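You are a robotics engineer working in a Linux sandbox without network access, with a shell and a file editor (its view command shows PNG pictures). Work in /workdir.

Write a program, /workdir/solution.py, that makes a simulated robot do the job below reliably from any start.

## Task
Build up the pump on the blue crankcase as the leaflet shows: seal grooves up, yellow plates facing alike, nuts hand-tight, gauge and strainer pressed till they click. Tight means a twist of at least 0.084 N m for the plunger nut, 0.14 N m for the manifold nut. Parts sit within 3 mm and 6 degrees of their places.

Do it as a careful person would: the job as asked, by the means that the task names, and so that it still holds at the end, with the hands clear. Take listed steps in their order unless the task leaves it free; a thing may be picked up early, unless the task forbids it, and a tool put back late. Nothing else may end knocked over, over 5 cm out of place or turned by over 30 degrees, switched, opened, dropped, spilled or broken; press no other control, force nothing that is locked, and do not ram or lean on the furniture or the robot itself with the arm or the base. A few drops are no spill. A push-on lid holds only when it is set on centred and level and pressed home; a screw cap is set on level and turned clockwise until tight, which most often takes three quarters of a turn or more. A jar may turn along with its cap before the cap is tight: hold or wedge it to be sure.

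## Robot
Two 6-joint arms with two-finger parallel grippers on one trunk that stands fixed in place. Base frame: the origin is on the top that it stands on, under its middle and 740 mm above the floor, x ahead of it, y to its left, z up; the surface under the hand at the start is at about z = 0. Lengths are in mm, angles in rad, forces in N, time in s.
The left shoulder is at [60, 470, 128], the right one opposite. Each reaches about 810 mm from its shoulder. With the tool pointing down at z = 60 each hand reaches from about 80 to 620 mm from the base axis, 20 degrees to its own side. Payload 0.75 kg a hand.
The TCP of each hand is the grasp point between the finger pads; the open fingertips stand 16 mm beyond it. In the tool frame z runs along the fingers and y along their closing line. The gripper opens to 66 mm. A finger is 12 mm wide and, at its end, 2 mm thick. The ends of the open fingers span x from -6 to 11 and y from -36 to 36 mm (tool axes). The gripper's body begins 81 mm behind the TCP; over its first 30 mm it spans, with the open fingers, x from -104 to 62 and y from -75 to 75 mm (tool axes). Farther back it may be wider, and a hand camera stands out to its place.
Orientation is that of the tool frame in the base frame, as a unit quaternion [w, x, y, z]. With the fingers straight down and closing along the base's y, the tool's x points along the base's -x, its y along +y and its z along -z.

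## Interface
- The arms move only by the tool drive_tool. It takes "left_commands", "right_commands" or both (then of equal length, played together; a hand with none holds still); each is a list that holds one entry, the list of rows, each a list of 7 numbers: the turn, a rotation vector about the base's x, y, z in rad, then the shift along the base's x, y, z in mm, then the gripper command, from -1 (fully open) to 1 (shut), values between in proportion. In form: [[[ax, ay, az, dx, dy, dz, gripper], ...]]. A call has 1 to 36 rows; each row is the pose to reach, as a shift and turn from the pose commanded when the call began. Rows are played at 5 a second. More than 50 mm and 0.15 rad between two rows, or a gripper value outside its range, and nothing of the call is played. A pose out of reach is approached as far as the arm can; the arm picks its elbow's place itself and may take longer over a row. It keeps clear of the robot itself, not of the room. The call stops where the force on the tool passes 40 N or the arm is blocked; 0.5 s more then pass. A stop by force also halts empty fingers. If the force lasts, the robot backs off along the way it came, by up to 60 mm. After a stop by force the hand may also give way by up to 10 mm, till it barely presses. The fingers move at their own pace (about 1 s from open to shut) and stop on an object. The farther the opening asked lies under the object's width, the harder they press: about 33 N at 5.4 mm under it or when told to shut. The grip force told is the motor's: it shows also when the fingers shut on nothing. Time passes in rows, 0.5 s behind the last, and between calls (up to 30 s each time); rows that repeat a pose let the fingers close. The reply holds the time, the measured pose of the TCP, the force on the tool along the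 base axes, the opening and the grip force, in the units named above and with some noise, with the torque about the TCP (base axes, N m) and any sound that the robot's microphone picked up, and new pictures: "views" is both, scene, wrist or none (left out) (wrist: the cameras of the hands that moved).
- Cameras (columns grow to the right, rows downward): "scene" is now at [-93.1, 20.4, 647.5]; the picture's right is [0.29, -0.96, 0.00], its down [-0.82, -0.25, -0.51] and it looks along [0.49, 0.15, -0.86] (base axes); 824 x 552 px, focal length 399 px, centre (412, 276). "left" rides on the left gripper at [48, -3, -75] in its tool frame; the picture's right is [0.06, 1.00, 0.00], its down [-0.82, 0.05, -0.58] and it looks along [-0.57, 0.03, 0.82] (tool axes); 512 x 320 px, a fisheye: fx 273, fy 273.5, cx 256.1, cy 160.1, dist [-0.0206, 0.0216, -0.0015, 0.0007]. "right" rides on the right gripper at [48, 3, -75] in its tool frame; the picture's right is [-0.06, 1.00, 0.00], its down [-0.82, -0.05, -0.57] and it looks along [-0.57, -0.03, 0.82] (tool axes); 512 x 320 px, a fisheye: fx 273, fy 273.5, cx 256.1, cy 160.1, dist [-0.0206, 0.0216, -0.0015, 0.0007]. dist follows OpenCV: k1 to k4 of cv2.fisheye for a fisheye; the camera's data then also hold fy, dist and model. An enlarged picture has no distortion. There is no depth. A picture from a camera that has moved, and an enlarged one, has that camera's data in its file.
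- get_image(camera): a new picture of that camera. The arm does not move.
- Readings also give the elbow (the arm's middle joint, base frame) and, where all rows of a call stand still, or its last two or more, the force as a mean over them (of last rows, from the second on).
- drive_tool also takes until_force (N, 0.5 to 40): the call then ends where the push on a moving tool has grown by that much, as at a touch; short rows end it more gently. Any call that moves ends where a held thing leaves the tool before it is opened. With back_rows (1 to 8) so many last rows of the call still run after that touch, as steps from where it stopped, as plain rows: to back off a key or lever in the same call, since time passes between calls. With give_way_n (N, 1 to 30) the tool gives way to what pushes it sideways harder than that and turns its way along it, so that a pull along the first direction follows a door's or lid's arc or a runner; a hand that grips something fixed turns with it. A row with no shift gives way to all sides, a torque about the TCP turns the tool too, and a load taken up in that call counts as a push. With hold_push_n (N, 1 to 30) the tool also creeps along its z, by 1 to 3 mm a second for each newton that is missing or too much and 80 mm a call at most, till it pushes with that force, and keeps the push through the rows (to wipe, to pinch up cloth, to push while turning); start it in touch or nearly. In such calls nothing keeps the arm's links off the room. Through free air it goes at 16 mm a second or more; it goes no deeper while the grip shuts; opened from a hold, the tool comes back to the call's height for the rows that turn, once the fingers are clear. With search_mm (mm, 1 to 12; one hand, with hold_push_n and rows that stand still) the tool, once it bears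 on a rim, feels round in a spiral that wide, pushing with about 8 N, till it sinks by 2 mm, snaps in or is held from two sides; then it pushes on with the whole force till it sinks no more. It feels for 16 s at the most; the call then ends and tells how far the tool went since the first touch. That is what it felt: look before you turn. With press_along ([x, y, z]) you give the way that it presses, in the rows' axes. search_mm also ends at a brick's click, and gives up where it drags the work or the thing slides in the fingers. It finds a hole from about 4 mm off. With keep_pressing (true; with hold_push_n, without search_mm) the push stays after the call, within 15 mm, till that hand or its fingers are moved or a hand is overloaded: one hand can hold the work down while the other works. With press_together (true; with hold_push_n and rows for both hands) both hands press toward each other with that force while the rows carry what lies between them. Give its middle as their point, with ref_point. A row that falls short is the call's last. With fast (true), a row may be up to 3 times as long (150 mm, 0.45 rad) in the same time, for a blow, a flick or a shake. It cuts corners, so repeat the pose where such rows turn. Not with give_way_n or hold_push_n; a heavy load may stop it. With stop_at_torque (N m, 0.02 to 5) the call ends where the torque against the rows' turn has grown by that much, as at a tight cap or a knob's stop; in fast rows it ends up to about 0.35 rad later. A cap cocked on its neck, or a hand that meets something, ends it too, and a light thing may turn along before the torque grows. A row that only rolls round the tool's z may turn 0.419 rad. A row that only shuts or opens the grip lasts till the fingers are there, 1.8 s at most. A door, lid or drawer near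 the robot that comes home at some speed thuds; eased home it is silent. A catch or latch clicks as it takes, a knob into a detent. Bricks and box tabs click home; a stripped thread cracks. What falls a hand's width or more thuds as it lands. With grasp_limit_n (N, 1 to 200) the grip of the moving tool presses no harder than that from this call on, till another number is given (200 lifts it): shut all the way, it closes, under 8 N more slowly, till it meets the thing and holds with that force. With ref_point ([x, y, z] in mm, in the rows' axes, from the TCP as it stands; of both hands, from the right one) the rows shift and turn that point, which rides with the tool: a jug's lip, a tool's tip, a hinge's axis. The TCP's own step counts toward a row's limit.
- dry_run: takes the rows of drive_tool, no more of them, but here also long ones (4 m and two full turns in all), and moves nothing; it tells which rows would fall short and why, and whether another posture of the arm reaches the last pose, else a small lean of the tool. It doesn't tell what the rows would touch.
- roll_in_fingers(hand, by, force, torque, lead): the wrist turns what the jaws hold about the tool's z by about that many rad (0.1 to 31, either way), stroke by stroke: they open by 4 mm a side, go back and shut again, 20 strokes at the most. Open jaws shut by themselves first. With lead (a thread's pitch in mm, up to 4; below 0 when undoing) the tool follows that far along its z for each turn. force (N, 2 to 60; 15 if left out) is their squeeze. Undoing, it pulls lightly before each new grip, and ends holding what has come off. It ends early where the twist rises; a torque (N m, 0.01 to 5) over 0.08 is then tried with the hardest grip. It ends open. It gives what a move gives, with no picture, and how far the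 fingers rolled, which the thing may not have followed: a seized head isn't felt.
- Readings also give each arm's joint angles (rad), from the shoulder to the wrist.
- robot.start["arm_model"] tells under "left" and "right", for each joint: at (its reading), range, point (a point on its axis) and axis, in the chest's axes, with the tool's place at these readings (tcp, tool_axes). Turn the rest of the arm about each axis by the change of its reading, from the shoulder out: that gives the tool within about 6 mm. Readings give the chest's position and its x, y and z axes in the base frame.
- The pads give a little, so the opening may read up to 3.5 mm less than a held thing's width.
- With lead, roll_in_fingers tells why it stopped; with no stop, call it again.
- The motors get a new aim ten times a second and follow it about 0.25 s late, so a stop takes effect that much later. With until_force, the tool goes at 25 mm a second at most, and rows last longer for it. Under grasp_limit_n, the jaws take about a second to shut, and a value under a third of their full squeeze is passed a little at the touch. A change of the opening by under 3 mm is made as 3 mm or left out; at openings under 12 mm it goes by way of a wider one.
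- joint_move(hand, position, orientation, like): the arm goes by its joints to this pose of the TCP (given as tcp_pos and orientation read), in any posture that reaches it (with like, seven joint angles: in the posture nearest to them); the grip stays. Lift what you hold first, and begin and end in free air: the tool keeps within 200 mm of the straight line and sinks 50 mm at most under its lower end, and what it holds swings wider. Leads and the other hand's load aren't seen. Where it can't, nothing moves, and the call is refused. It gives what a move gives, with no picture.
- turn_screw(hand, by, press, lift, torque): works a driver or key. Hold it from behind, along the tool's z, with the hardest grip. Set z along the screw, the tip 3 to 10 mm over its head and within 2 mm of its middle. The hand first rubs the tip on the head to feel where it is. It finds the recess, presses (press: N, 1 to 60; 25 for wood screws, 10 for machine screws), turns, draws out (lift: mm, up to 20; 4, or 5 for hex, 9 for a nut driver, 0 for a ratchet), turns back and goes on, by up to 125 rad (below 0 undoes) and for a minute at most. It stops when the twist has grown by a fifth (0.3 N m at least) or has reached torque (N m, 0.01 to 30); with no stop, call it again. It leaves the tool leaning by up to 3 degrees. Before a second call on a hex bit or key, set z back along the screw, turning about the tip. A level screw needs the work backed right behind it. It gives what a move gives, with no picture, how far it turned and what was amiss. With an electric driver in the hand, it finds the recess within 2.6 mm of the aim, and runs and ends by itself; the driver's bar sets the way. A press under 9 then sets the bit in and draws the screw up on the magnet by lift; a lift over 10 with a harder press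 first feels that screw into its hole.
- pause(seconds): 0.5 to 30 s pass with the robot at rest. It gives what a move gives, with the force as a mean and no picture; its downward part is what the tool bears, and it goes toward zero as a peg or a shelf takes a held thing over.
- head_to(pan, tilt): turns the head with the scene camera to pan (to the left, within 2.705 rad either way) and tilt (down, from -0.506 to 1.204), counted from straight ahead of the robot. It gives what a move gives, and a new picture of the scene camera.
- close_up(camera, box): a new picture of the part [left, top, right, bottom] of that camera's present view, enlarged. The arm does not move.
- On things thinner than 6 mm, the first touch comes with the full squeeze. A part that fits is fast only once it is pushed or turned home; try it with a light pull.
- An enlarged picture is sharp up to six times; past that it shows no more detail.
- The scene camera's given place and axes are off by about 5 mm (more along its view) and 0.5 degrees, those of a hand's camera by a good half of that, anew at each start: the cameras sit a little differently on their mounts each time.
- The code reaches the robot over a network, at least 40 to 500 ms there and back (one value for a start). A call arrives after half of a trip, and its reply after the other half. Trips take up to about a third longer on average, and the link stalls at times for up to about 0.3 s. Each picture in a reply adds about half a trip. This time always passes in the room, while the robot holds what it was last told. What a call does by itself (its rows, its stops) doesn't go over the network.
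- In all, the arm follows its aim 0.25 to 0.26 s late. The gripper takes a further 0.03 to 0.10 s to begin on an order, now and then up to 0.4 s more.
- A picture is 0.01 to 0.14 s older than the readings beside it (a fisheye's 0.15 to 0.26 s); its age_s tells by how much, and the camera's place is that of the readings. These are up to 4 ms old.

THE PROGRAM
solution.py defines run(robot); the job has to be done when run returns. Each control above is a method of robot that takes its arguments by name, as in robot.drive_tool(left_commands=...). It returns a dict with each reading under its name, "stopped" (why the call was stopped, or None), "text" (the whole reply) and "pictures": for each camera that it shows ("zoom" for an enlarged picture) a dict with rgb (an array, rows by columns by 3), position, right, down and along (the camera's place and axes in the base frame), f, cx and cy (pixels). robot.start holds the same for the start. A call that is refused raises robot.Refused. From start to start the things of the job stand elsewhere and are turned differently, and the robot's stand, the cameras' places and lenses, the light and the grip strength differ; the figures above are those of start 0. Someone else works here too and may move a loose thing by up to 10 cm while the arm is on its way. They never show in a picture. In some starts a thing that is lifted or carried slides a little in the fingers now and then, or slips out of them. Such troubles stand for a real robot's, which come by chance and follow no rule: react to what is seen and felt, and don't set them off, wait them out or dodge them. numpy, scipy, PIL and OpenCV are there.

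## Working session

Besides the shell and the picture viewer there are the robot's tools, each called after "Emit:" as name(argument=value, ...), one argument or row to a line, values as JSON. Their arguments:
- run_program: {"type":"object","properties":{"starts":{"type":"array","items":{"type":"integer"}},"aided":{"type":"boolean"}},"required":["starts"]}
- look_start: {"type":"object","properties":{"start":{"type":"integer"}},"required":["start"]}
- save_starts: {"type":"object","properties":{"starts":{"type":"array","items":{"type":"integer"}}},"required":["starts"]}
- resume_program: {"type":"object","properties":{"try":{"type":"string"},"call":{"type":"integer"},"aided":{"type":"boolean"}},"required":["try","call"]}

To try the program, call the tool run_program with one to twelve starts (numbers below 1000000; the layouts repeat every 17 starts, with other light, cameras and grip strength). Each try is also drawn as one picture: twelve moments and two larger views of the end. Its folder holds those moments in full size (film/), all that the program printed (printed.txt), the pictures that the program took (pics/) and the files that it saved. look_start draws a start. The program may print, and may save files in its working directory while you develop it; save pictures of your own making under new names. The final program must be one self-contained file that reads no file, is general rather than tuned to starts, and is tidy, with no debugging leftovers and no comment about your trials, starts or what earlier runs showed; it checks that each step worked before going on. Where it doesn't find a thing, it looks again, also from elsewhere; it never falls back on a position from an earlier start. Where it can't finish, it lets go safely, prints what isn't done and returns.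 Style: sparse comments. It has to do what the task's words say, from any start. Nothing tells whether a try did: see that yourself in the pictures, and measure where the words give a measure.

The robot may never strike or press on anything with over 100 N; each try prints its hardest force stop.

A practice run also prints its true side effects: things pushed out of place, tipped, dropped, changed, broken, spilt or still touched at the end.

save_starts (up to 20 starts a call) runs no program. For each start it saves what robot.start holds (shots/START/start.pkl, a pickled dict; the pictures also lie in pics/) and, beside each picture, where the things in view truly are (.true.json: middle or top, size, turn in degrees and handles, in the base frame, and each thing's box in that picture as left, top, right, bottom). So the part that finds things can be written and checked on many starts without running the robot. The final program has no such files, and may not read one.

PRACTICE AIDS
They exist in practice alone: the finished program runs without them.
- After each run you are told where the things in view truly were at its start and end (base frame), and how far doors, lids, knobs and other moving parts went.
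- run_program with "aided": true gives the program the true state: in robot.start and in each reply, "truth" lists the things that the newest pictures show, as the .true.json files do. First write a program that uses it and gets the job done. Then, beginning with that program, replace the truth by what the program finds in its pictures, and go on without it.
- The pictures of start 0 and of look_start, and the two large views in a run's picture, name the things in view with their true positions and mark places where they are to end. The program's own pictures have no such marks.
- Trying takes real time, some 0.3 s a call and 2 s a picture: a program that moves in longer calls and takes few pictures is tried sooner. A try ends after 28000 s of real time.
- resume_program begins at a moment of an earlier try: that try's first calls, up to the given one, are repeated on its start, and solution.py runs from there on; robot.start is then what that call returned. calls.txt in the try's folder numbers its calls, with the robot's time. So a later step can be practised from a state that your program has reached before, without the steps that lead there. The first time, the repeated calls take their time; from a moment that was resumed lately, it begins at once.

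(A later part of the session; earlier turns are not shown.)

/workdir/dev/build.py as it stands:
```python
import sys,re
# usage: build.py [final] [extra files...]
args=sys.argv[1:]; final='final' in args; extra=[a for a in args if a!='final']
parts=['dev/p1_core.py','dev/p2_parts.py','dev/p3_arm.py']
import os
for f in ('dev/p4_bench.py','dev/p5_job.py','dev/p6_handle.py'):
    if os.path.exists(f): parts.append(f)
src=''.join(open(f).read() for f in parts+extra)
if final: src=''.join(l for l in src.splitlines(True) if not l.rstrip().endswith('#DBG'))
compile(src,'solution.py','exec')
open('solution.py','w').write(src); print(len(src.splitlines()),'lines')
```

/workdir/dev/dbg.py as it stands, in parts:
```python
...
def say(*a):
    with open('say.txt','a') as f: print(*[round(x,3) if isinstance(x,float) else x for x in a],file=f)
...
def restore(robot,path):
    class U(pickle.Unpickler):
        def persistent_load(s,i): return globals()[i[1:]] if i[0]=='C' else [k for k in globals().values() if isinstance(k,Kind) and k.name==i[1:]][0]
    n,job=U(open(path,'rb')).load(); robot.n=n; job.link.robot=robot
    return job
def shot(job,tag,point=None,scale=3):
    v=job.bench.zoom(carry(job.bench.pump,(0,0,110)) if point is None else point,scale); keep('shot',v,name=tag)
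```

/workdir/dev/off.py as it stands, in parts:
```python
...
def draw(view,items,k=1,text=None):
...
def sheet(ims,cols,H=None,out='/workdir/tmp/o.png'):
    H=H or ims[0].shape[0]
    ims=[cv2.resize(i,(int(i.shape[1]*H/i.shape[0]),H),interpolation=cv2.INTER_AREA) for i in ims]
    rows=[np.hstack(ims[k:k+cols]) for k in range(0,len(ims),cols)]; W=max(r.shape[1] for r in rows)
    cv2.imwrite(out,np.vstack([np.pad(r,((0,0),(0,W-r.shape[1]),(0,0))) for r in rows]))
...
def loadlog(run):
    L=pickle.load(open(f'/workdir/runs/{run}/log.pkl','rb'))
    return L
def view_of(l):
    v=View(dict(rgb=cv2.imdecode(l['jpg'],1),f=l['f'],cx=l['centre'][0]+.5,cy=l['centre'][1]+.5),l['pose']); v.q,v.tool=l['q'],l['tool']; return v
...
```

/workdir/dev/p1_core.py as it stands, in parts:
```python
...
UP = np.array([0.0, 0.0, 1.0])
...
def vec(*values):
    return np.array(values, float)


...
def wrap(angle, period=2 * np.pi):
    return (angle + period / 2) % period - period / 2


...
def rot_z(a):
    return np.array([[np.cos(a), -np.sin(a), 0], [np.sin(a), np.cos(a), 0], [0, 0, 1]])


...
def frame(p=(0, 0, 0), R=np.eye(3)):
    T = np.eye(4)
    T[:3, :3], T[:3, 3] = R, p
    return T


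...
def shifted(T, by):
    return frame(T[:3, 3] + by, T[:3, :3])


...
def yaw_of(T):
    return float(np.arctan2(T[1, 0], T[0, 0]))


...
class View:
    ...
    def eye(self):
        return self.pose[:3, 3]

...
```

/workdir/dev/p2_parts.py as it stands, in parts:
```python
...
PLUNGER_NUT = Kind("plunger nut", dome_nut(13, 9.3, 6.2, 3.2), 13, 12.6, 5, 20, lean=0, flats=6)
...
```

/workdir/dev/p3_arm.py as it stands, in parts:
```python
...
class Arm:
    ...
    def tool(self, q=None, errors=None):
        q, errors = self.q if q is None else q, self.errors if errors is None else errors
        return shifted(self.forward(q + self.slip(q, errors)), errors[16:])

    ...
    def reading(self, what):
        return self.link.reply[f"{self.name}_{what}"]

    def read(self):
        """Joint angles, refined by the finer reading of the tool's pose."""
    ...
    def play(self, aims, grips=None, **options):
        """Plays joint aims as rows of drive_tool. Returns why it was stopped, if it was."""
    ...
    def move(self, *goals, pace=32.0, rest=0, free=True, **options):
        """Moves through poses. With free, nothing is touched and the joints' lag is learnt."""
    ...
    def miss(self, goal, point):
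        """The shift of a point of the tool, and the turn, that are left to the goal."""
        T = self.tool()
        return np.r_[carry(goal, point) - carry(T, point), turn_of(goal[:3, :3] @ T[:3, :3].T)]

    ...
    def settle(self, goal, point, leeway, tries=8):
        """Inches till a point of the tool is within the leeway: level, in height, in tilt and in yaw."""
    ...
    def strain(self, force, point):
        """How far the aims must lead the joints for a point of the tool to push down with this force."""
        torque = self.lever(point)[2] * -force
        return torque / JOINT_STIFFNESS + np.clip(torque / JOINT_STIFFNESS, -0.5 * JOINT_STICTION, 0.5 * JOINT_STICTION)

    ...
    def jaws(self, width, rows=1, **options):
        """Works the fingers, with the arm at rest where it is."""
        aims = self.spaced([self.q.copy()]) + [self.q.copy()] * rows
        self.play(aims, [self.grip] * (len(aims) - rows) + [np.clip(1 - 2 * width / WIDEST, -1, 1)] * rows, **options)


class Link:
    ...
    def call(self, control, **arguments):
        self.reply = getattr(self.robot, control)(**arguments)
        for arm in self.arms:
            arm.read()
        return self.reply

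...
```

```bash
cd /workdir; cat > tmp/a.py <<'E'
exec(open('/workdir/dev/off.py').read())
L=loadlog('025_start0'); ims=[]
for l in L[-6:]:
    v=view_of(l); print(l['tag'],l.get('kind'))
    if l['tag'] in('see','held'): ims+= [draw(v,[])] + ([draw(v,[(PLUNGER_NUT.shape,l['fit'],(0,255,0))]+([(PLUNGER_NUT.shape,v.tool@l['held'],(0,0,255))] if 'held' in l else []))] if l is L[-4] else [])
    if l['tag']=='shot': ims.append(draw(v,[])[:,150:-150])
sheet(ims,3,420)
E
python tmp/a.py
```

```text
see plunger nut
see plunger nut
held plunger nut
held plunger nut
pump None
shot None
```

View /workdir/tmp/o.png

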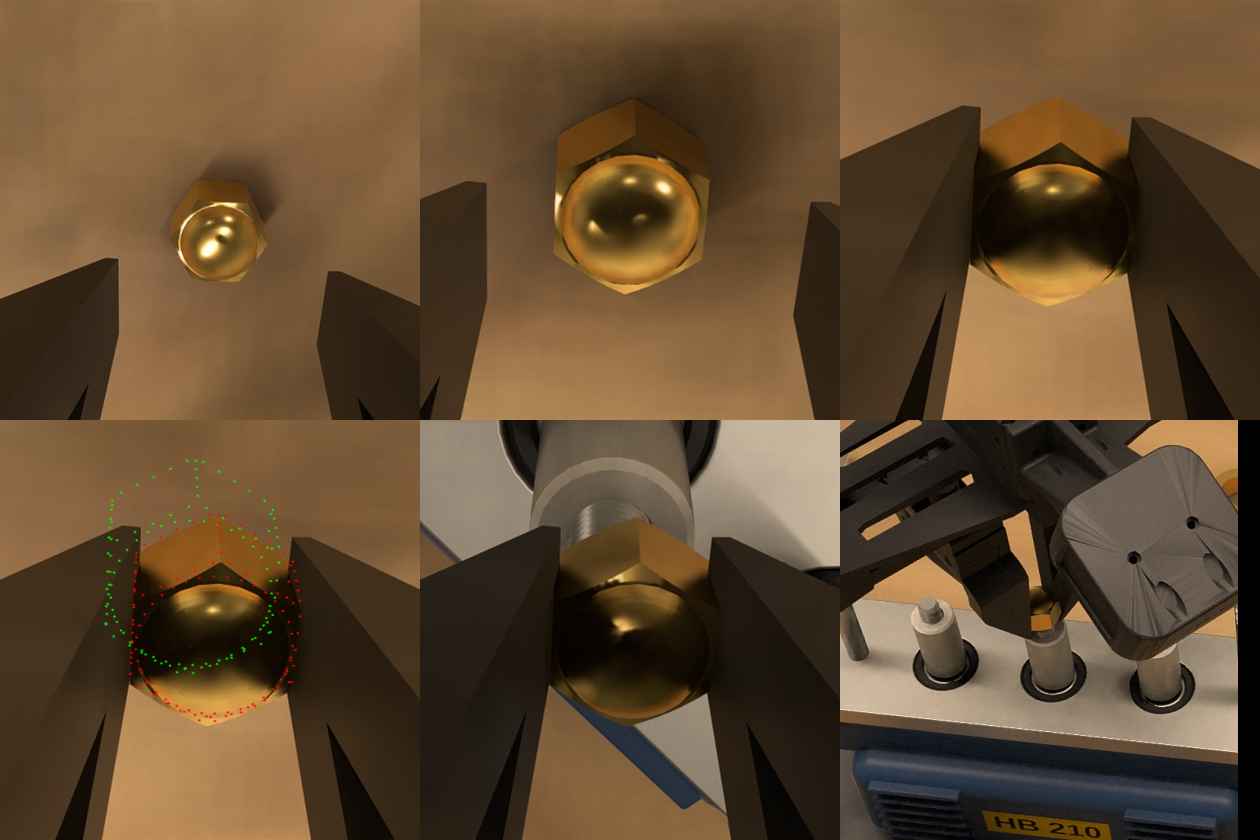

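```bash
cd /workdir; cat > dev/x6.py <<'E'
def nut_truth(w):
    v=w.link.robot.close_up(camera='left',box=[156,100,356,300])
    return [(t['centre'],t['yaw'],t['tilt'],t['foot_top_z']) for t in v['truth'] if t['name']=='plunger nut' and t['centre'][2]>100]
def go(robot):
    w=restore(robot,'/workdir/runs/025_start0/ck_nut.pkl'); arm,goal,held,seat=w.ctx
    w.link.call('pause',seconds=.5); say('resumed',arm.q,arm.aim,arm.width,arm.miss(goal,held[:3,3]))
    foot=held[:3,3]; e5=np.eye(6)[5]; say(nut_truth(w))
    z=arm.tool()[2,3]-goal[2,3]
    for k in range(50):
        lead=arm.strain(3,foot); q0=arm.q.copy()
        st=arm.play([q0+lead+e5*arm.sign*(np.pi/3+.005)*j/8 for j in list(range(1,9))+[8,8]],stop_at_torque=.12)
        z=arm.tool()[2,3]-goal[2,3]
        say(k,st,'turned',arm.q[5]-q0[5],'lag',(arm.aim[5]-arm.q[5])*1e3,'tq',arm.reading('wrist_torque'),'F',arm.reading('wrist_force'),'w',arm.width,'miss',arm.miss(goal,foot)[:3],w.link.reply['time'])
        if k%3==0 or st: say('     ',nut_truth(w))
        if st:
            say(w.link.reply['text']); w.n=getattr(w,'n',0)+1
            if w.n>2: break
        arm.jaws(21,1)
        g=shifted(goal,z*UP); arm.move(g,pace=5,rest=1); arm.settle(g,foot,vec(1.5,1,.03,.04))
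        arm.jaws(0,1,grasp_limit_n=20)
    shot(w,'nut',scale=6)
E
python dev/build.py dev/dbg.py dev/xb.py dev/x6.py; sed -n 294,299p runs/025_start0/calls.txt | cut -c1-200
```

```text
1456 lines
294 482.3 s drive_tool
295 483.3 s drive_tool
296 484.2 s drive_tool
297 485.3 s drive_tool
298 486.2 s drive_tool
299 487.2 s drive_tool
```

Emit:
resume_program(
  try="025_start0",
  call=296,
  aided=true,
)

```text
start 0: the program ran to its end; ended at 891 s after 197 calls; force stops 0; side effects: tp plunger1 is still touched; tp nut2 is still touched; picture: runs/026_start0/film.png
truly, at the start (base frame, mm): oil seal middle [114.0, 195.0, 4.0], turned 106.0 degrees; ceramic plunger middle [358.0, 158.0, 15.0], turned -38.0 degrees; seal housing middle [74.0, 136.0, 6.0], turned 48.0 degrees; water seal middle [320.0, -45.0, 5.0], turned -178.0 degrees; oil seal middle [118.0, 340.0, 4.0], turned 164.0 degrees; ceramic plunger middle [278.0, 363.0, 15.0], turned -100.0 degrees; seal housing middle [430.0, 104.0, 6.0], turned -146.0 degrees; water seal middle [182.0, 28.0, 5.0], turned -80.0 degrees; oil seal middle [363.0, 287.0, 4.0], turned -81.0 degrees; ceramic plunger middle [422.0, 183.0, 15.0], turned 82.0 degrees; seal housing middle [294.0, -183.0, 6.0], turned 66.0 degrees; water seal middle [344.0, -103.0, 5.0], turned -30.0 degrees; pump manifold middle [453.0, -75.0, 26.0], turned 100.0 degrees; plunger nut middle [475.0, 198.0, 6.0], turned 56.0 degrees; plunger nut middle [484.0, 466.0, 6.0], turned 72.0 degrees; plunger nut middle [317.0, 377.0, 6.0], turned -56.0 degrees
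truly, at the end (base frame, mm): oil seal middle [275.0, 108.0, 77.0], turned -150.0 degrees; ceramic plunger middle [275.0, 108.0, 98.0], turned 22.0 degrees; seal housing middle [74.0, 136.0, 6.0], turned 48.0 degrees; water seal middle [320.0, -45.0, 5.0], turned -178.0 degrees; oil seal middle [275.0, 192.0, 77.0], turned 132.0 degrees; ceramic plunger middle [275.0, 150.0, 98.0], turned -2.0 degrees; seal housing middle [430.0, 104.0, 6.0], turned -146.0 degrees; water seal middle [182.0, 28.0, 5.0], turned -80.0 degrees; oil seal middle [275.0, 150.0, 77.0], turned -151.0 degrees; ceramic plunger middle [275.0, 192.0, 98.0], turned -90.0 degrees; seal housing middle [294.0, -183.0, 6.0], turned 66.0 degrees; water seal middle [344.0, -103.0, 5.0], turned -30.0 degrees; pump manifold middle [453.0, -75.0, 26.0], turned 100.0 degrees; plunger nut middle [475.0, 198.0, 6.0], turned 56.0 degrees; plunger nut middle [484.0, 466.0, 6.0], turned 72.0 degrees; plunger nut middle [275.0, 150.0, 119.0], turned -177.0 degrees
```

```bash
cd /workdir; grep -v "settled" runs/026_start0/say.txt | cut -c1-190
```

```text
resumed [ 0.96  0.14  1.7   0.01  1.34 -1.39] [ 0.96  0.15  1.7   0.02  1.34 -1.39] 12.3 [-0.87 -0.78 -7.85 -0.   -0.02 -0.  ]
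[([275.0, 150.0, 127.0], -164.0, 0, [120.0, 133.0])]
0 None turned -1.058 lag 5.645 tq [-0.14, -0.18, 0.14] F [-3.0, 5.2, 5.1] w 12.3 miss [-1.02  0.39 -7.53] 488.8
      [([275.0, 150.0, 126.0], 136.0, 0, [120.0, 133.0])]
1 None turned -1.057 lag 4.905 tq [0.14, -0.04, 0.11] F [-0.7, 1.0, 9.1] w 12.3 miss [ 1.11 -0.28 -6.88] 499.1
2 None turned -1.056 lag 3.539 tq [-0.06, -0.16, 0.15] F [-5.1, 7.5, 6.2] w 12.3 miss [ 0.32 -0.06 -6.72] 509.4
3 None turned -1.063 lag 10.307 tq [-0.03, -0.24, 0.13] F [-4.8, 6.3, 6.2] w 12.3 miss [-0.1   0.14 -7.06] 523.0
      [([275.0, 150.0, 126.0], -44.0, 0, [120.0, 132.0])]
4 None turned -1.062 lag 9.909 tq [0.05, -0.15, 0.09] F [0.3, 0.5, 6.8] w 12.3 miss [-0.18 -0.08 -6.29] 533.1
5 None turned -1.056 lag 3.933 tq [-0.13, -0.21, 0.17] F [-3.1, 5.9, 4.9] w 12.3 miss [-0.53  0.08 -6.01] 542.2
6 None turned -1.051 lag -1.401 tq [0.0, -0.17, 0.13] F [-1.6, 3.3, 5.9] w 12.3 miss [-0.39  0.14 -5.99] 552.2
      [([275.0, 150.0, 125.0], 136.0, 0, [119.0, 131.0])]
7 None turned -1.057 lag 4.33 tq [-0.05, -0.18, 0.11] F [-3.6, 6.1, 3.8] w 12.3 miss [-0.46  0.3  -6.1 ] 562.6
8 None turned -1.055 lag 2.588 tq [-0.05, -0.23, 0.12] F [-3.0, 6.1, 5.5] w 12.3 miss [ 0.49 -0.01 -5.87] 572.4
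9 None turned -1.055 lag 3.082 tq [0.14, 0.01, 0.14] F [0.3, -1.5, 8.2] w 12.3 miss [-0.44  0.12 -5.6 ] 582.4
      [([275.0, 150.0, 125.0], -44.0, 0, [118.0, 131.0])]
10 None turned -1.059 lag 6.857 tq [-0.05, -0.24, 0.09] F [-3.6, 5.5, 6.5] w 12.3 miss [ 0.88 -0.03 -5.08] 592.0
11 None turned -1.052 lag -0.439 tq [0.12, 0.04, 0.13] F [0.4, 0.8, 6.9] w 12.3 miss [-0.34  0.14 -5.03] 602.2
12 None turned -1.058 lag 5.369 tq [-0.01, -0.17, 0.11] F [-2.3, 3.5, 7.7] w 12.3 miss [-0.46  0.12 -3.97] 612.3
      [([275.0, 150.0, 124.0], 136.0, 0, [118.0, 130.0])]
13 None turned -1.064 lag 11.941 tq [-0.02, -0.19, 0.11] F [-4.6, 5.9, 5.3] w 12.3 miss [-0.05 -0.02 -4.06] 623.1
14 None turned -1.06 lag 7.35 tq [-0.12, -0.21, 0.07] F [-3.6, 5.1, 6.1] w 12.3 miss [-0.12  0.13 -4.56] 632.5
15 None turned -1.058 lag 5.812 tq [-0.07, -0.22, 0.11] F [-4.8, 7.0, 5.6] w 12.3 miss [ 0.53  0.04 -4.93] 642.8
      [([275.0, 150.0, 123.0], -44.0, 0, [117.0, 130.0])]
16 None turned -1.057 lag 4.941 tq [-0.11, -0.21, 0.11] F [-2.8, 5.5, 5.4] w 12.3 miss [-0.58  0.26 -4.29] 652.9
17 None turned -1.058 lag 6.188 tq [-0.1, -0.16, 0.15] F [-3.2, 6.2, 5.7] w 12.3 miss [ 1.11 -0.03 -3.34] 662.6
18 None turned -1.056 lag 3.519 tq [0.02, -0.19, 0.08] F [-3.1, 3.7, 4.8] w 12.3 miss [ 0.5  -0.3  -3.03] 672.0
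      [([275.0, 150.0, 123.0], 136.0, 0, [116.0, 129.0])]
19 None turned -1.059 lag 6.638 tq [-0.04, -0.26, 0.1] F [-3.2, 3.6, 2.7] w 12.3 miss [ 0.38  0.04 -1.99] 680.6
20 None turned -1.065 lag 13.117 tq [-0.03, -0.23, 0.09] F [-2.8, 3.9, 2.8] w 12.3 miss [ 0.14 -0.31 -1.4 ] 690.3
21 None turned -1.055 lag 2.489 tq [-0.06, -0.24, 0.09] F [-3.6, 4.6, 2.6] w 12.3 miss [ 0.54 -0.07 -2.25] 699.9
      [([275.0, 150.0, 122.0], -44.0, 0, [116.0, 128.0])]
22 None turned -1.058 lag 5.698 tq [-0.06, -0.12, 0.11] F [-2.8, 3.9, 5.1] w 12.3 miss [ 0.86 -0.26 -2.18] 710.2
23 None turned -1.056 lag 4.171 tq [-0.05, -0.21, 0.13] F [-3.3, 3.2, 2.8] w 12.3 miss [-0.42  0.05 -2.88] 719.9
24 None turned -1.063 lag 10.295 tq [-0.06, -0.21, 0.08] F [-2.3, 3.6, 4.0] w 12.3 miss [ 0.43 -0.07 -3.18] 729.8
      [([275.0, 150.0, 121.0], 136.0, 0, [115.0, 128.0])]
25 None turned -1.055 lag 2.942 tq [-0.04, -0.23, 0.11] F [-5.1, 5.7, 3.5] w 12.3 miss [-0.17 -0.01 -3.42] 739.1
26 None turned -1.063 lag 10.733 tq [-0.02, -0.18, 0.09] F [-5.4, 7.1, 6.2] w 12.3 miss [-0.23  0.12 -3.85] 749.9
27 None turned -1.059 lag 7.282 tq [-0.08, -0.23, 0.09] F [-4.6, 6.9, 4.1] w 12.3 miss [ 0.07  0.   -3.53] 759.5
      [([275.0, 150.0, 121.0], -44.0, 0, [115.0, 127.0])]
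28 None turned -1.058 lag 5.725 tq [-0.07, -0.22, 0.12] F [-2.7, 3.6, 4.5] w 12.3 miss [ 0.28 -0.03 -3.44] 771.5
29 None turned -1.063 lag 11.283 tq [-0.02, -0.17, 0.06] F [-3.1, 2.1, 5.4] w 12.3 miss [-0.2   0.19 -3.16] 781.0
30 None turned -1.055 lag 3.151 tq [-0.04, -0.11, 0.14] F [-2.3, 3.5, 6.8] w 12.3 miss [ 0.22  0.18 -2.29] 791.1
      [([275.0, 150.0, 120.0], 136.0, 0, [114.0, 126.0])]
31 None turned -1.061 lag 8.467 tq [0.16, 0.0, 0.09] F [0.4, -1.4, 8.3] w 12.3 miss [ 0.29  0.1  -1.84] 801.2
32 None turned -1.057 lag 5.087 tq [0.06, -0.19, 0.13] F [-2.1, 2.0, 5.2] w 12.3 miss [-0.93  0.42 -2.01] 809.8
33 None turned -1.063 lag 10.51 tq [-0.05, -0.2, 0.15] F [-4.9, 7.2, 4.5] w 12.3 miss [ 0.43 -0.01 -1.86] 819.1
      [([275.0, 150.0, 120.0], -44.0, 0, [113.0, 126.0])]
34 None turned -1.061 lag 8.629 tq [-0.03, -0.17, 0.12] F [-3.1, 3.7, 4.4] w 12.3 miss [ 0.07  0.26 -1.79] 829.2
35 None turned -1.053 lag 0.951 tq [-0.08, -0.12, 0.26] F [-3.7, 5.4, 3.4] w 13.7 miss [ 0.28 -0.14 -0.93] 839.7
36 None turned -1.062 lag 9.518 tq [-0.04, -0.14, 0.19] F [-5.2, 7.1, 2.0] w 13.4 miss [ 1.88 -0.47  1.18] 849.5
      [([275.0, 150.0, 119.0], -149.0, 0, [113.0, 125.0])]
37 None turned -1.055 lag 3.016 tq [-0.15, -0.08, 0.2] F [-5.6, 6.0, 2.7] w 13.4 miss [ 1.77 -0.27  2.39] 858.8
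38 None turned -1.062 lag 9.349 tq [0.03, 0.0, 0.17] F [-0.7, 0.0, 6.2] w 12.3 miss [-1.28  0.28  2.45] 868.8
  STOPPED 478 drive_tool stopped in row 4 (left hand): the torque grew by the amount asked; the commanded pose is now the measured one
39 stopped in row 4 (left hand): the torque grew by the amount asked; the commanded pose is now the measured one turned -0.356 lag 0.0 tq [0.11, 0.05, -0.14] F [1.4, -1.4, 0.3] w 13.4 miss [
      [([275.0, 150.0, 119.0], -172.0, 0, [113.0, 125.0])]
time: 876.6
left_tcp_pos: [276.4, 154.1, 128.5]
left_orientation: [-0.01, 0.975, 0.22, -0.009]
left_wrist_force: [1.4, -1.4, 0.3]
left_wrist_torque: [0.11, 0.05, -0.14]
left_gripper_width: 13.4
left_gripper_force: 21.8
left_joint angles: [0.965, 0.143, 0.0, 1.726, 0.009, 1.3, -1.737]
left_elbow: [118.0, 385.8, 416.8]
right_tcp_pos: [250.0, -476.6, 315.3]
right_orientation: [0.042, 0.011, 0.999, 0.001]
right_wrist_force: [-0.2, 0.3, 0.2]
right_wrist_torque: [-0.01, 0.0, -0.02]
right_gripper_width: 66.1
right_gripper_force: 0.0
right_joint angles: [-0.038, -0.56, 0.0, 1.789, 0.003, 1.831, -0.017]
right_elbow: [-49.0, -466.2, 413.9]
left joints allow a turn about the tool's z of: [1.222, -4.712]
chest position: [-0.1, 0.1, 128.1]
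chest axes: [[1.0, 0.0, 0.0], [0.0, 1.0, 0.0], [0.0, 0.0, 1.0]]
head pan, tilt: [0.122, 0.998]
stopped in row 4 (left hand): the torque grew by the amount asked; the commanded pose is now the measured one
  STOPPED 484 drive_tool stopped in row 4 (left hand): the torque grew by the amount asked; the commanded pose is now the measured one
40 stopped in row 4 (left hand): the torque grew by the amount asked; the commanded pose is now the measured one turned -0.452 lag 0.0 tq [0.1, -0.01, -0.13] F [-1.4, 1.4, -0.3] w 13.7 miss 
      [([275.0, 150.0, 119.0], -172.0, 0, [113.0, 125.0])]
time: 883.6
left_tcp_pos: [276.3, 154.2, 128.7]
left_orientation: [-0.011, 0.985, 0.174, -0.011]
left_wrist_force: [-1.4, 1.4, -0.3]
left_wrist_torque: [0.1, -0.01, -0.13]
left_gripper_width: 13.7
left_gripper_force: 20.4
left_joint angles: [0.965, 0.143, 0.0, 1.726, 0.01, 1.302, -1.831]
left_elbow: [118.1, 386.1, 416.0]
right_tcp_pos: [250.0, -476.6, 315.3]
right_orientation: [0.042, 0.011, 0.999, 0.001]
right_wrist_force: [-0.2, -0.1, 0.2]
right_wrist_torque: [0.0, -0.01, 0.01]
right_gripper_width: 66.1
right_gripper_force: 0.0
right_joint angles: [-0.038, -0.56, 0.0, 1.789, 0.003, 1.831, -0.017]
right_elbow: [-49.0, -466.2, 413.9]
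left joints allow a turn about the tool's z of: [1.222, -4.887]
chest position: [-0.1, 0.1, 128.1]
chest axes: [[1.0, 0.0, 0.0], [0.0, 1.0, 0.0], [0.0, 0.0, 1.0]]
head pan, tilt: [0.122, 0.998]
stopped in row 4 (left hand): the torque grew by the amount asked; the commanded pose is now the measured one
  STOPPED 491 drive_tool stopped in row 3 (left hand): the torque grew by the amount asked; the commanded pose is now the measured one
41 stopped in row 3 (left hand): the torque grew by the amount asked; the commanded pose is now the measured one turned -0.244 lag 0.0 tq [0.03, 0.14, -0.16] F [1.0, 0.7, 0.1] w 12.6 miss [1
      [([275.0, 150.0, 119.0], -177.0, 0, [113.0, 125.0])]
time: 891.2
left_tcp_pos: [276.7, 153.7, 128.6]
left_orientation: [-0.011, 0.961, 0.275, -0.007]
left_wrist_force: [1.0, 0.7, 0.1]
left_wrist_torque: [0.03, 0.14, -0.16]
left_gripper_width: 12.6
left_gripper_force: 17.6
left_joint angles: [0.967, 0.143, 0.0, 1.726, 0.005, 1.299, -1.62]
left_elbow: [118.1, 386.1, 416.9]
right_tcp_pos: [250.0, -476.6, 315.3]
right_orientation: [0.042, 0.011, 0.999, 0.001]
right_wrist_force: [-0.2, 0.5, -0.4]
right_wrist_torque: [-0.04, 0.02, -0.01]
right_gripper_width: 66.1
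right_gripper_force: 0.0
right_joint angles: [-0.038, -0.56, 0.0, 1.789, 0.003, 1.831, -0.017]
right_elbow: [-49.0, -466.2, 413.9]
left joints allow a turn about the tool's z of: [1.396, -4.538]
chest position: [-0.1, 0.1, 128.1]
chest axes: [[1.0, 0.0, 0.0], [0.0, 1.0, 0.0], [0.0, 0.0, 1.0]]
head pan, tilt: [0.122, 0.998]
stopped in row 3 (left hand): the torque grew by the amount asked; the commanded pose is now the measured one
```

```bash
cd /workdir; grep -n -B8 "^[0-9]* 839.7" runs/026_start0/calls.txt | cut -c1-100; cat > dev/x6.py <<'E'
def nut_truth(w):
    v=w.link.robot.close_up(camera='left',box=[156,100,356,300])
    return [(t['yaw'],t['foot_top_z']) for t in v['truth'] if t['name']=='plunger nut' and t['centre'][2]>100]
def go(robot):
    w=restore(robot,'/workdir/runs/025_start0/ck_nut.pkl'); arm,goal,held,seat=w.ctx
    w.link.call('pause',seconds=.5); arm.aim=arm.q.copy(); arm.grip=1.0
    foot=held[:3,3]; e5=np.eye(6)[5]; say(nut_truth(w),arm.width)
    for squeeze in (20,200,200,200):
        arm.jaws(0,1,grasp_limit_n=squeeze); q0=arm.q.copy(); lead=arm.strain(2,foot)
        for j in range(1,15):
            arm.play([q0+lead+e5*arm.sign*.075*j]*3)
            say(squeeze,j,'turned %.3f'%(arm.q[5]-q0[5]),'lag %.1f'%((arm.aim[5]-arm.q[5])*1e3),'tq',arm.reading('wrist_torque')[2],'w',arm.width,arm.reading('gripper_force'),nut_truth(w))
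        arm.jaws(21,1)
        n=nut_truth(w)[0][0]; d=wrap(np.radians(n)-yaw_of(goal),np.pi/3)
        g=frame(goal[:3,3],rot_z(d)@goal[:3,:3]); arm.move(g,pace=5,rest=1); arm.settle(g,foot,vec(1.5,1,.03,.04))
E
python dev/build.py dev/dbg.py dev/xb.py dev/x6.py
```

```text
453-453 819.1 s close_up
454-454 820.3 s drive_tool
455-455 823.3 s drive_tool
456-456 824.7 s drive_tool
457-457 829.2 s drive_tool
458-458 830.4 s drive_tool
459-459 833.4 s drive_tool
460-460 834.7 s drive_tool
461:461 839.7 s drive_tool
1450 lines
```

Emit:
resume_program(
  try="026_start0",
  call=460,
  aided=true,
)

```text
start 0: the program ran to its end; ended at 927 s after 130 calls; force stops 0; side effects: none; picture: runs/027_start0/film.png
truly, at the start (base frame, mm): oil seal middle [114.0, 195.0, 4.0], turned 106.0 degrees; ceramic plunger middle [358.0, 158.0, 15.0], turned -38.0 degrees; seal housing middle [74.0, 136.0, 6.0], turned 48.0 degrees; water seal middle [320.0, -45.0, 5.0], turned -178.0 degrees; oil seal middle [118.0, 340.0, 4.0], turned 164.0 degrees; ceramic plunger middle [278.0, 363.0, 15.0], turned -100.0 degrees; seal housing middle [430.0, 104.0, 6.0], turned -146.0 degrees; water seal middle [182.0, 28.0, 5.0], turned -80.0 degrees; oil seal middle [363.0, 287.0, 4.0], turned -81.0 degrees; ceramic plunger middle [422.0, 183.0, 15.0], turned 82.0 degrees; seal housing middle [294.0, -183.0, 6.0], turned 66.0 degrees; water seal middle [344.0, -103.0, 5.0], turned -30.0 degrees; pump manifold middle [453.0, -75.0, 26.0], turned 100.0 degrees; plunger nut middle [475.0, 198.0, 6.0], turned 56.0 degrees; plunger nut middle [484.0, 466.0, 6.0], turned 72.0 degrees; plunger nut middle [317.0, 377.0, 6.0], turned -56.0 degrees
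truly, at the end (base frame, mm): oil seal middle [275.0, 108.0, 77.0], turned -150.0 degrees; ceramic plunger middle [275.0, 108.0, 98.0], turned 22.0 degrees; seal housing middle [74.0, 136.0, 6.0], turned 48.0 degrees; water seal middle [320.0, -45.0, 5.0], turned -178.0 degrees; oil seal middle [275.0, 192.0, 77.0], turned 132.0 degrees; ceramic plunger middle [275.0, 150.0, 98.0], turned -3.0 degrees; seal housing middle [430.0, 104.0, 6.0], turned -146.0 degrees; water seal middle [182.0, 28.0, 5.0], turned -80.0 degrees; oil seal middle [275.0, 150.0, 77.0], turned -151.0 degrees; ceramic plunger middle [275.0, 192.0, 98.0], turned -90.0 degrees; seal housing middle [294.0, -183.0, 6.0], turned 66.0 degrees; water seal middle [344.0, -103.0, 5.0], turned -30.0 degrees; pump manifold middle [453.0, -75.0, 26.0], turned 100.0 degrees; plunger nut middle [475.0, 198.0, 6.0], turned 56.0 degrees; plunger nut middle [484.0, 466.0, 6.0], turned 72.0 degrees; plunger nut middle [275.0, 150.0, 119.0], turned -161.0 degrees
```

```bash
cd /workdir; grep -v "settled" runs/027_start0/say.txt | cut -c1-150
```

```text
[(-104.0, [113.0, 126.0])] 12.3
20 1 turned -0.064 lag -10.6 tq 0.1 w 12.3 17.6 [(-108.0, [113.0, 126.0])]
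20 2 turned -0.144 lag -6.4 tq 0.14 w 12.3 18.0 [(-112.0, [113.0, 126.0])]
20 3 turned -0.215 lag -10.1 tq 0.15 w 12.3 17.7 [(-116.0, [113.0, 126.0])]
20 4 turned -0.291 lag -9.4 tq 0.13 w 12.3 17.3 [(-121.0, [113.0, 126.0])]
20 5 turned -0.370 lag -4.7 tq 0.12 w 12.3 17.2 [(-125.0, [113.0, 126.0])]
20 6 turned -0.447 lag -3.1 tq 0.13 w 12.3 17.4 [(-129.0, [113.0, 126.0])]
20 7 turned -0.521 lag -4.0 tq 0.13 w 12.3 17.0 [(-133.0, [113.0, 125.0])]
20 8 turned -0.596 lag -3.7 tq 0.12 w 12.3 16.7 [(-137.0, [113.0, 125.0])]
20 9 turned -0.670 lag -5.0 tq 0.23 w 12.3 17.3 [(-141.0, [113.0, 125.0])]
20 10 turned -0.749 lag -1.5 tq 0.19 w 12.3 17.2 [(-144.0, [113.0, 125.0])]
20 11 turned -0.826 lag 1.2 tq 0.24 w 12.6 17.9 [(-147.0, [113.0, 125.0])]
20 12 turned -0.898 lag -2.3 tq 0.22 w 12.9 19.1 [(-148.0, [113.0, 125.0])]
20 13 turned -0.972 lag -3.3 tq 0.22 w 13.2 20.3 [(-148.0, [113.0, 125.0])]
20 14 turned -1.045 lag -5.1 tq 0.24 w 13.4 20.6 [(-149.0, [113.0, 125.0])]
200 1 turned -0.067 lag -7.7 tq 0.14 w 13.7 33.3 [(-149.0, [113.0, 125.0])]
200 2 turned -0.145 lag -4.7 tq 0.16 w 13.7 32.9 [(-149.0, [113.0, 125.0])]
200 3 turned -0.219 lag -5.8 tq 0.09 w 13.4 33.4 [(-149.0, [113.0, 125.0])]
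200 4 turned -0.298 lag -1.6 tq 0.03 w 13.2 33.5 [(-149.0, [113.0, 125.0])]
200 5 turned -0.372 lag -3.0 tq 0.06 w 12.9 33.0 [(-148.0, [113.0, 125.0])]
200 6 turned -0.449 lag -1.4 tq 0.03 w 12.3 32.8 [(-148.0, [113.0, 125.0])]
200 7 turned -0.520 lag -4.8 tq 0.18 w 12.0 32.9 [(-148.0, [113.0, 125.0])]
200 8 turned -0.595 lag -5.4 tq 0.27 w 12.3 33.0 [(-150.0, [113.0, 125.0])]
200 9 turned -0.669 lag -6.4 tq 0.29 w 12.3 33.2 [(-153.0, [113.0, 125.0])]
200 10 turned -0.744 lag -6.3 tq 0.35 w 12.6 32.7 [(-156.0, [113.0, 125.0])]
200 11 turned -0.819 lag -5.6 tq 0.37 w 12.9 32.8 [(-157.0, [113.0, 125.0])]
200 12 turned -0.902 lag 1.7 tq 0.32 w 13.2 33.5 [(-157.0, [113.0, 125.0])]
200 13 turned -0.972 lag -2.8 tq 0.33 w 13.4 32.9 [(-158.0, [113.0, 125.0])]
200 14 turned -1.054 lag 4.4 tq 0.28 w 13.7 32.5 [(-158.0, [113.0, 125.0])]
200 1 turned -0.062 lag -12.7 tq 0.17 w 13.7 32.6 [(-158.0, [113.0, 125.0])]
200 2 turned -0.143 lag -7.3 tq 0.13 w 13.7 32.8 [(-158.0, [113.0, 125.0])]
200 3 turned -0.213 lag -12.0 tq 0.06 w 13.4 33.3 [(-158.0, [113.0, 125.0])]
200 4 turned -0.297 lag -2.7 tq 0.05 w 13.2 32.7 [(-158.0, [113.0, 125.0])]
200 5 turned -0.371 lag -4.4 tq 0.03 w 12.9 32.8 [(-158.0, [113.0, 125.0])]
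200 6 turned -0.447 lag -2.8 tq 0.04 w 12.3 33.0 [(-158.0, [113.0, 125.0])]
200 7 turned -0.517 lag -8.4 tq 0.15 w 12.0 33.3 [(-157.0, [113.0, 125.0])]
200 8 turned -0.584 lag -16.2 tq 0.4 w 12.3 32.8 [(-158.0, [113.0, 125.0])]
200 9 turned -0.665 lag -10.4 tq 0.39 w 12.6 33.6 [(-158.0, [113.0, 125.0])]
200 10 turned -0.742 lag -8.0 tq 0.31 w 12.9 32.9 [(-159.0, [113.0, 125.0])]
200 11 turned -0.812 lag -12.6 tq 0.28 w 13.4 32.3 [(-159.0, [113.0, 125.0])]
200 12 turned -0.898 lag -1.7 tq 0.27 w 13.7 32.7 [(-160.0, [113.0, 125.0])]
200 13 turned -0.970 lag -4.7 tq 0.26 w 13.7 32.4 [(-160.0, [113.0, 125.0])]
200 14 turned -1.047 lag -3.2 tq 0.21 w 13.7 32.7 [(-160.0, [113.0, 125.0])]
200 1 turned -0.060 lag -15.4 tq 0.2 w 13.7 32.6 [(-160.0, [113.0, 125.0])]
200 2 turned -0.144 lag -6.3 tq 0.15 w 13.7 32.7 [(-160.0, [113.0, 125.0])]
200 3 turned -0.215 lag -9.7 tq 0.13 w 13.4 33.5 [(-160.0, [113.0, 125.0])]
200 4 turned -0.291 lag -8.8 tq 0.09 w 13.2 33.0 [(-160.0, [113.0, 125.0])]
200 5 turned -0.372 lag -3.0 tq 0.06 w 12.9 32.4 [(-160.0, [113.0, 125.0])]
200 6 turned -0.451 lag 0.5 tq 0.0 w 12.3 33.0 [(-159.0, [113.0, 125.0])]
200 7 turned -0.527 lag 1.8 tq 0.11 w 12.0 32.7 [(-159.0, [113.0, 125.0])]
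200 8 turned -0.592 lag -8.1 tq 0.33 w 12.3 33.0 [(-160.0, [113.0, 125.0])]
200 9 turned -0.661 lag -13.5 tq 0.38 w 12.6 33.3 [(-160.0, [113.0, 125.0])]
200 10 turned -0.745 lag -4.6 tq 0.36 w 12.9 32.6 [(-161.0, [113.0, 125.0])]
200 11 turned -0.825 lag 0.4 tq 0.29 w 13.4 33.0 [(-161.0, [113.0, 125.0])]
200 12 turned -0.899 lag -0.8 tq 0.31 w 13.7 33.1 [(-161.0, [113.0, 125.0])]
200 13 turned -0.975 lag -0.3 tq 0.26 w 13.7 33.0 [(-161.0, [113.0, 125.0])]
200 14 turned -1.052 lag 2.4 tq 0.21 w 13.7 32.9 [(-161.0, [113.0, 125.0])]
```

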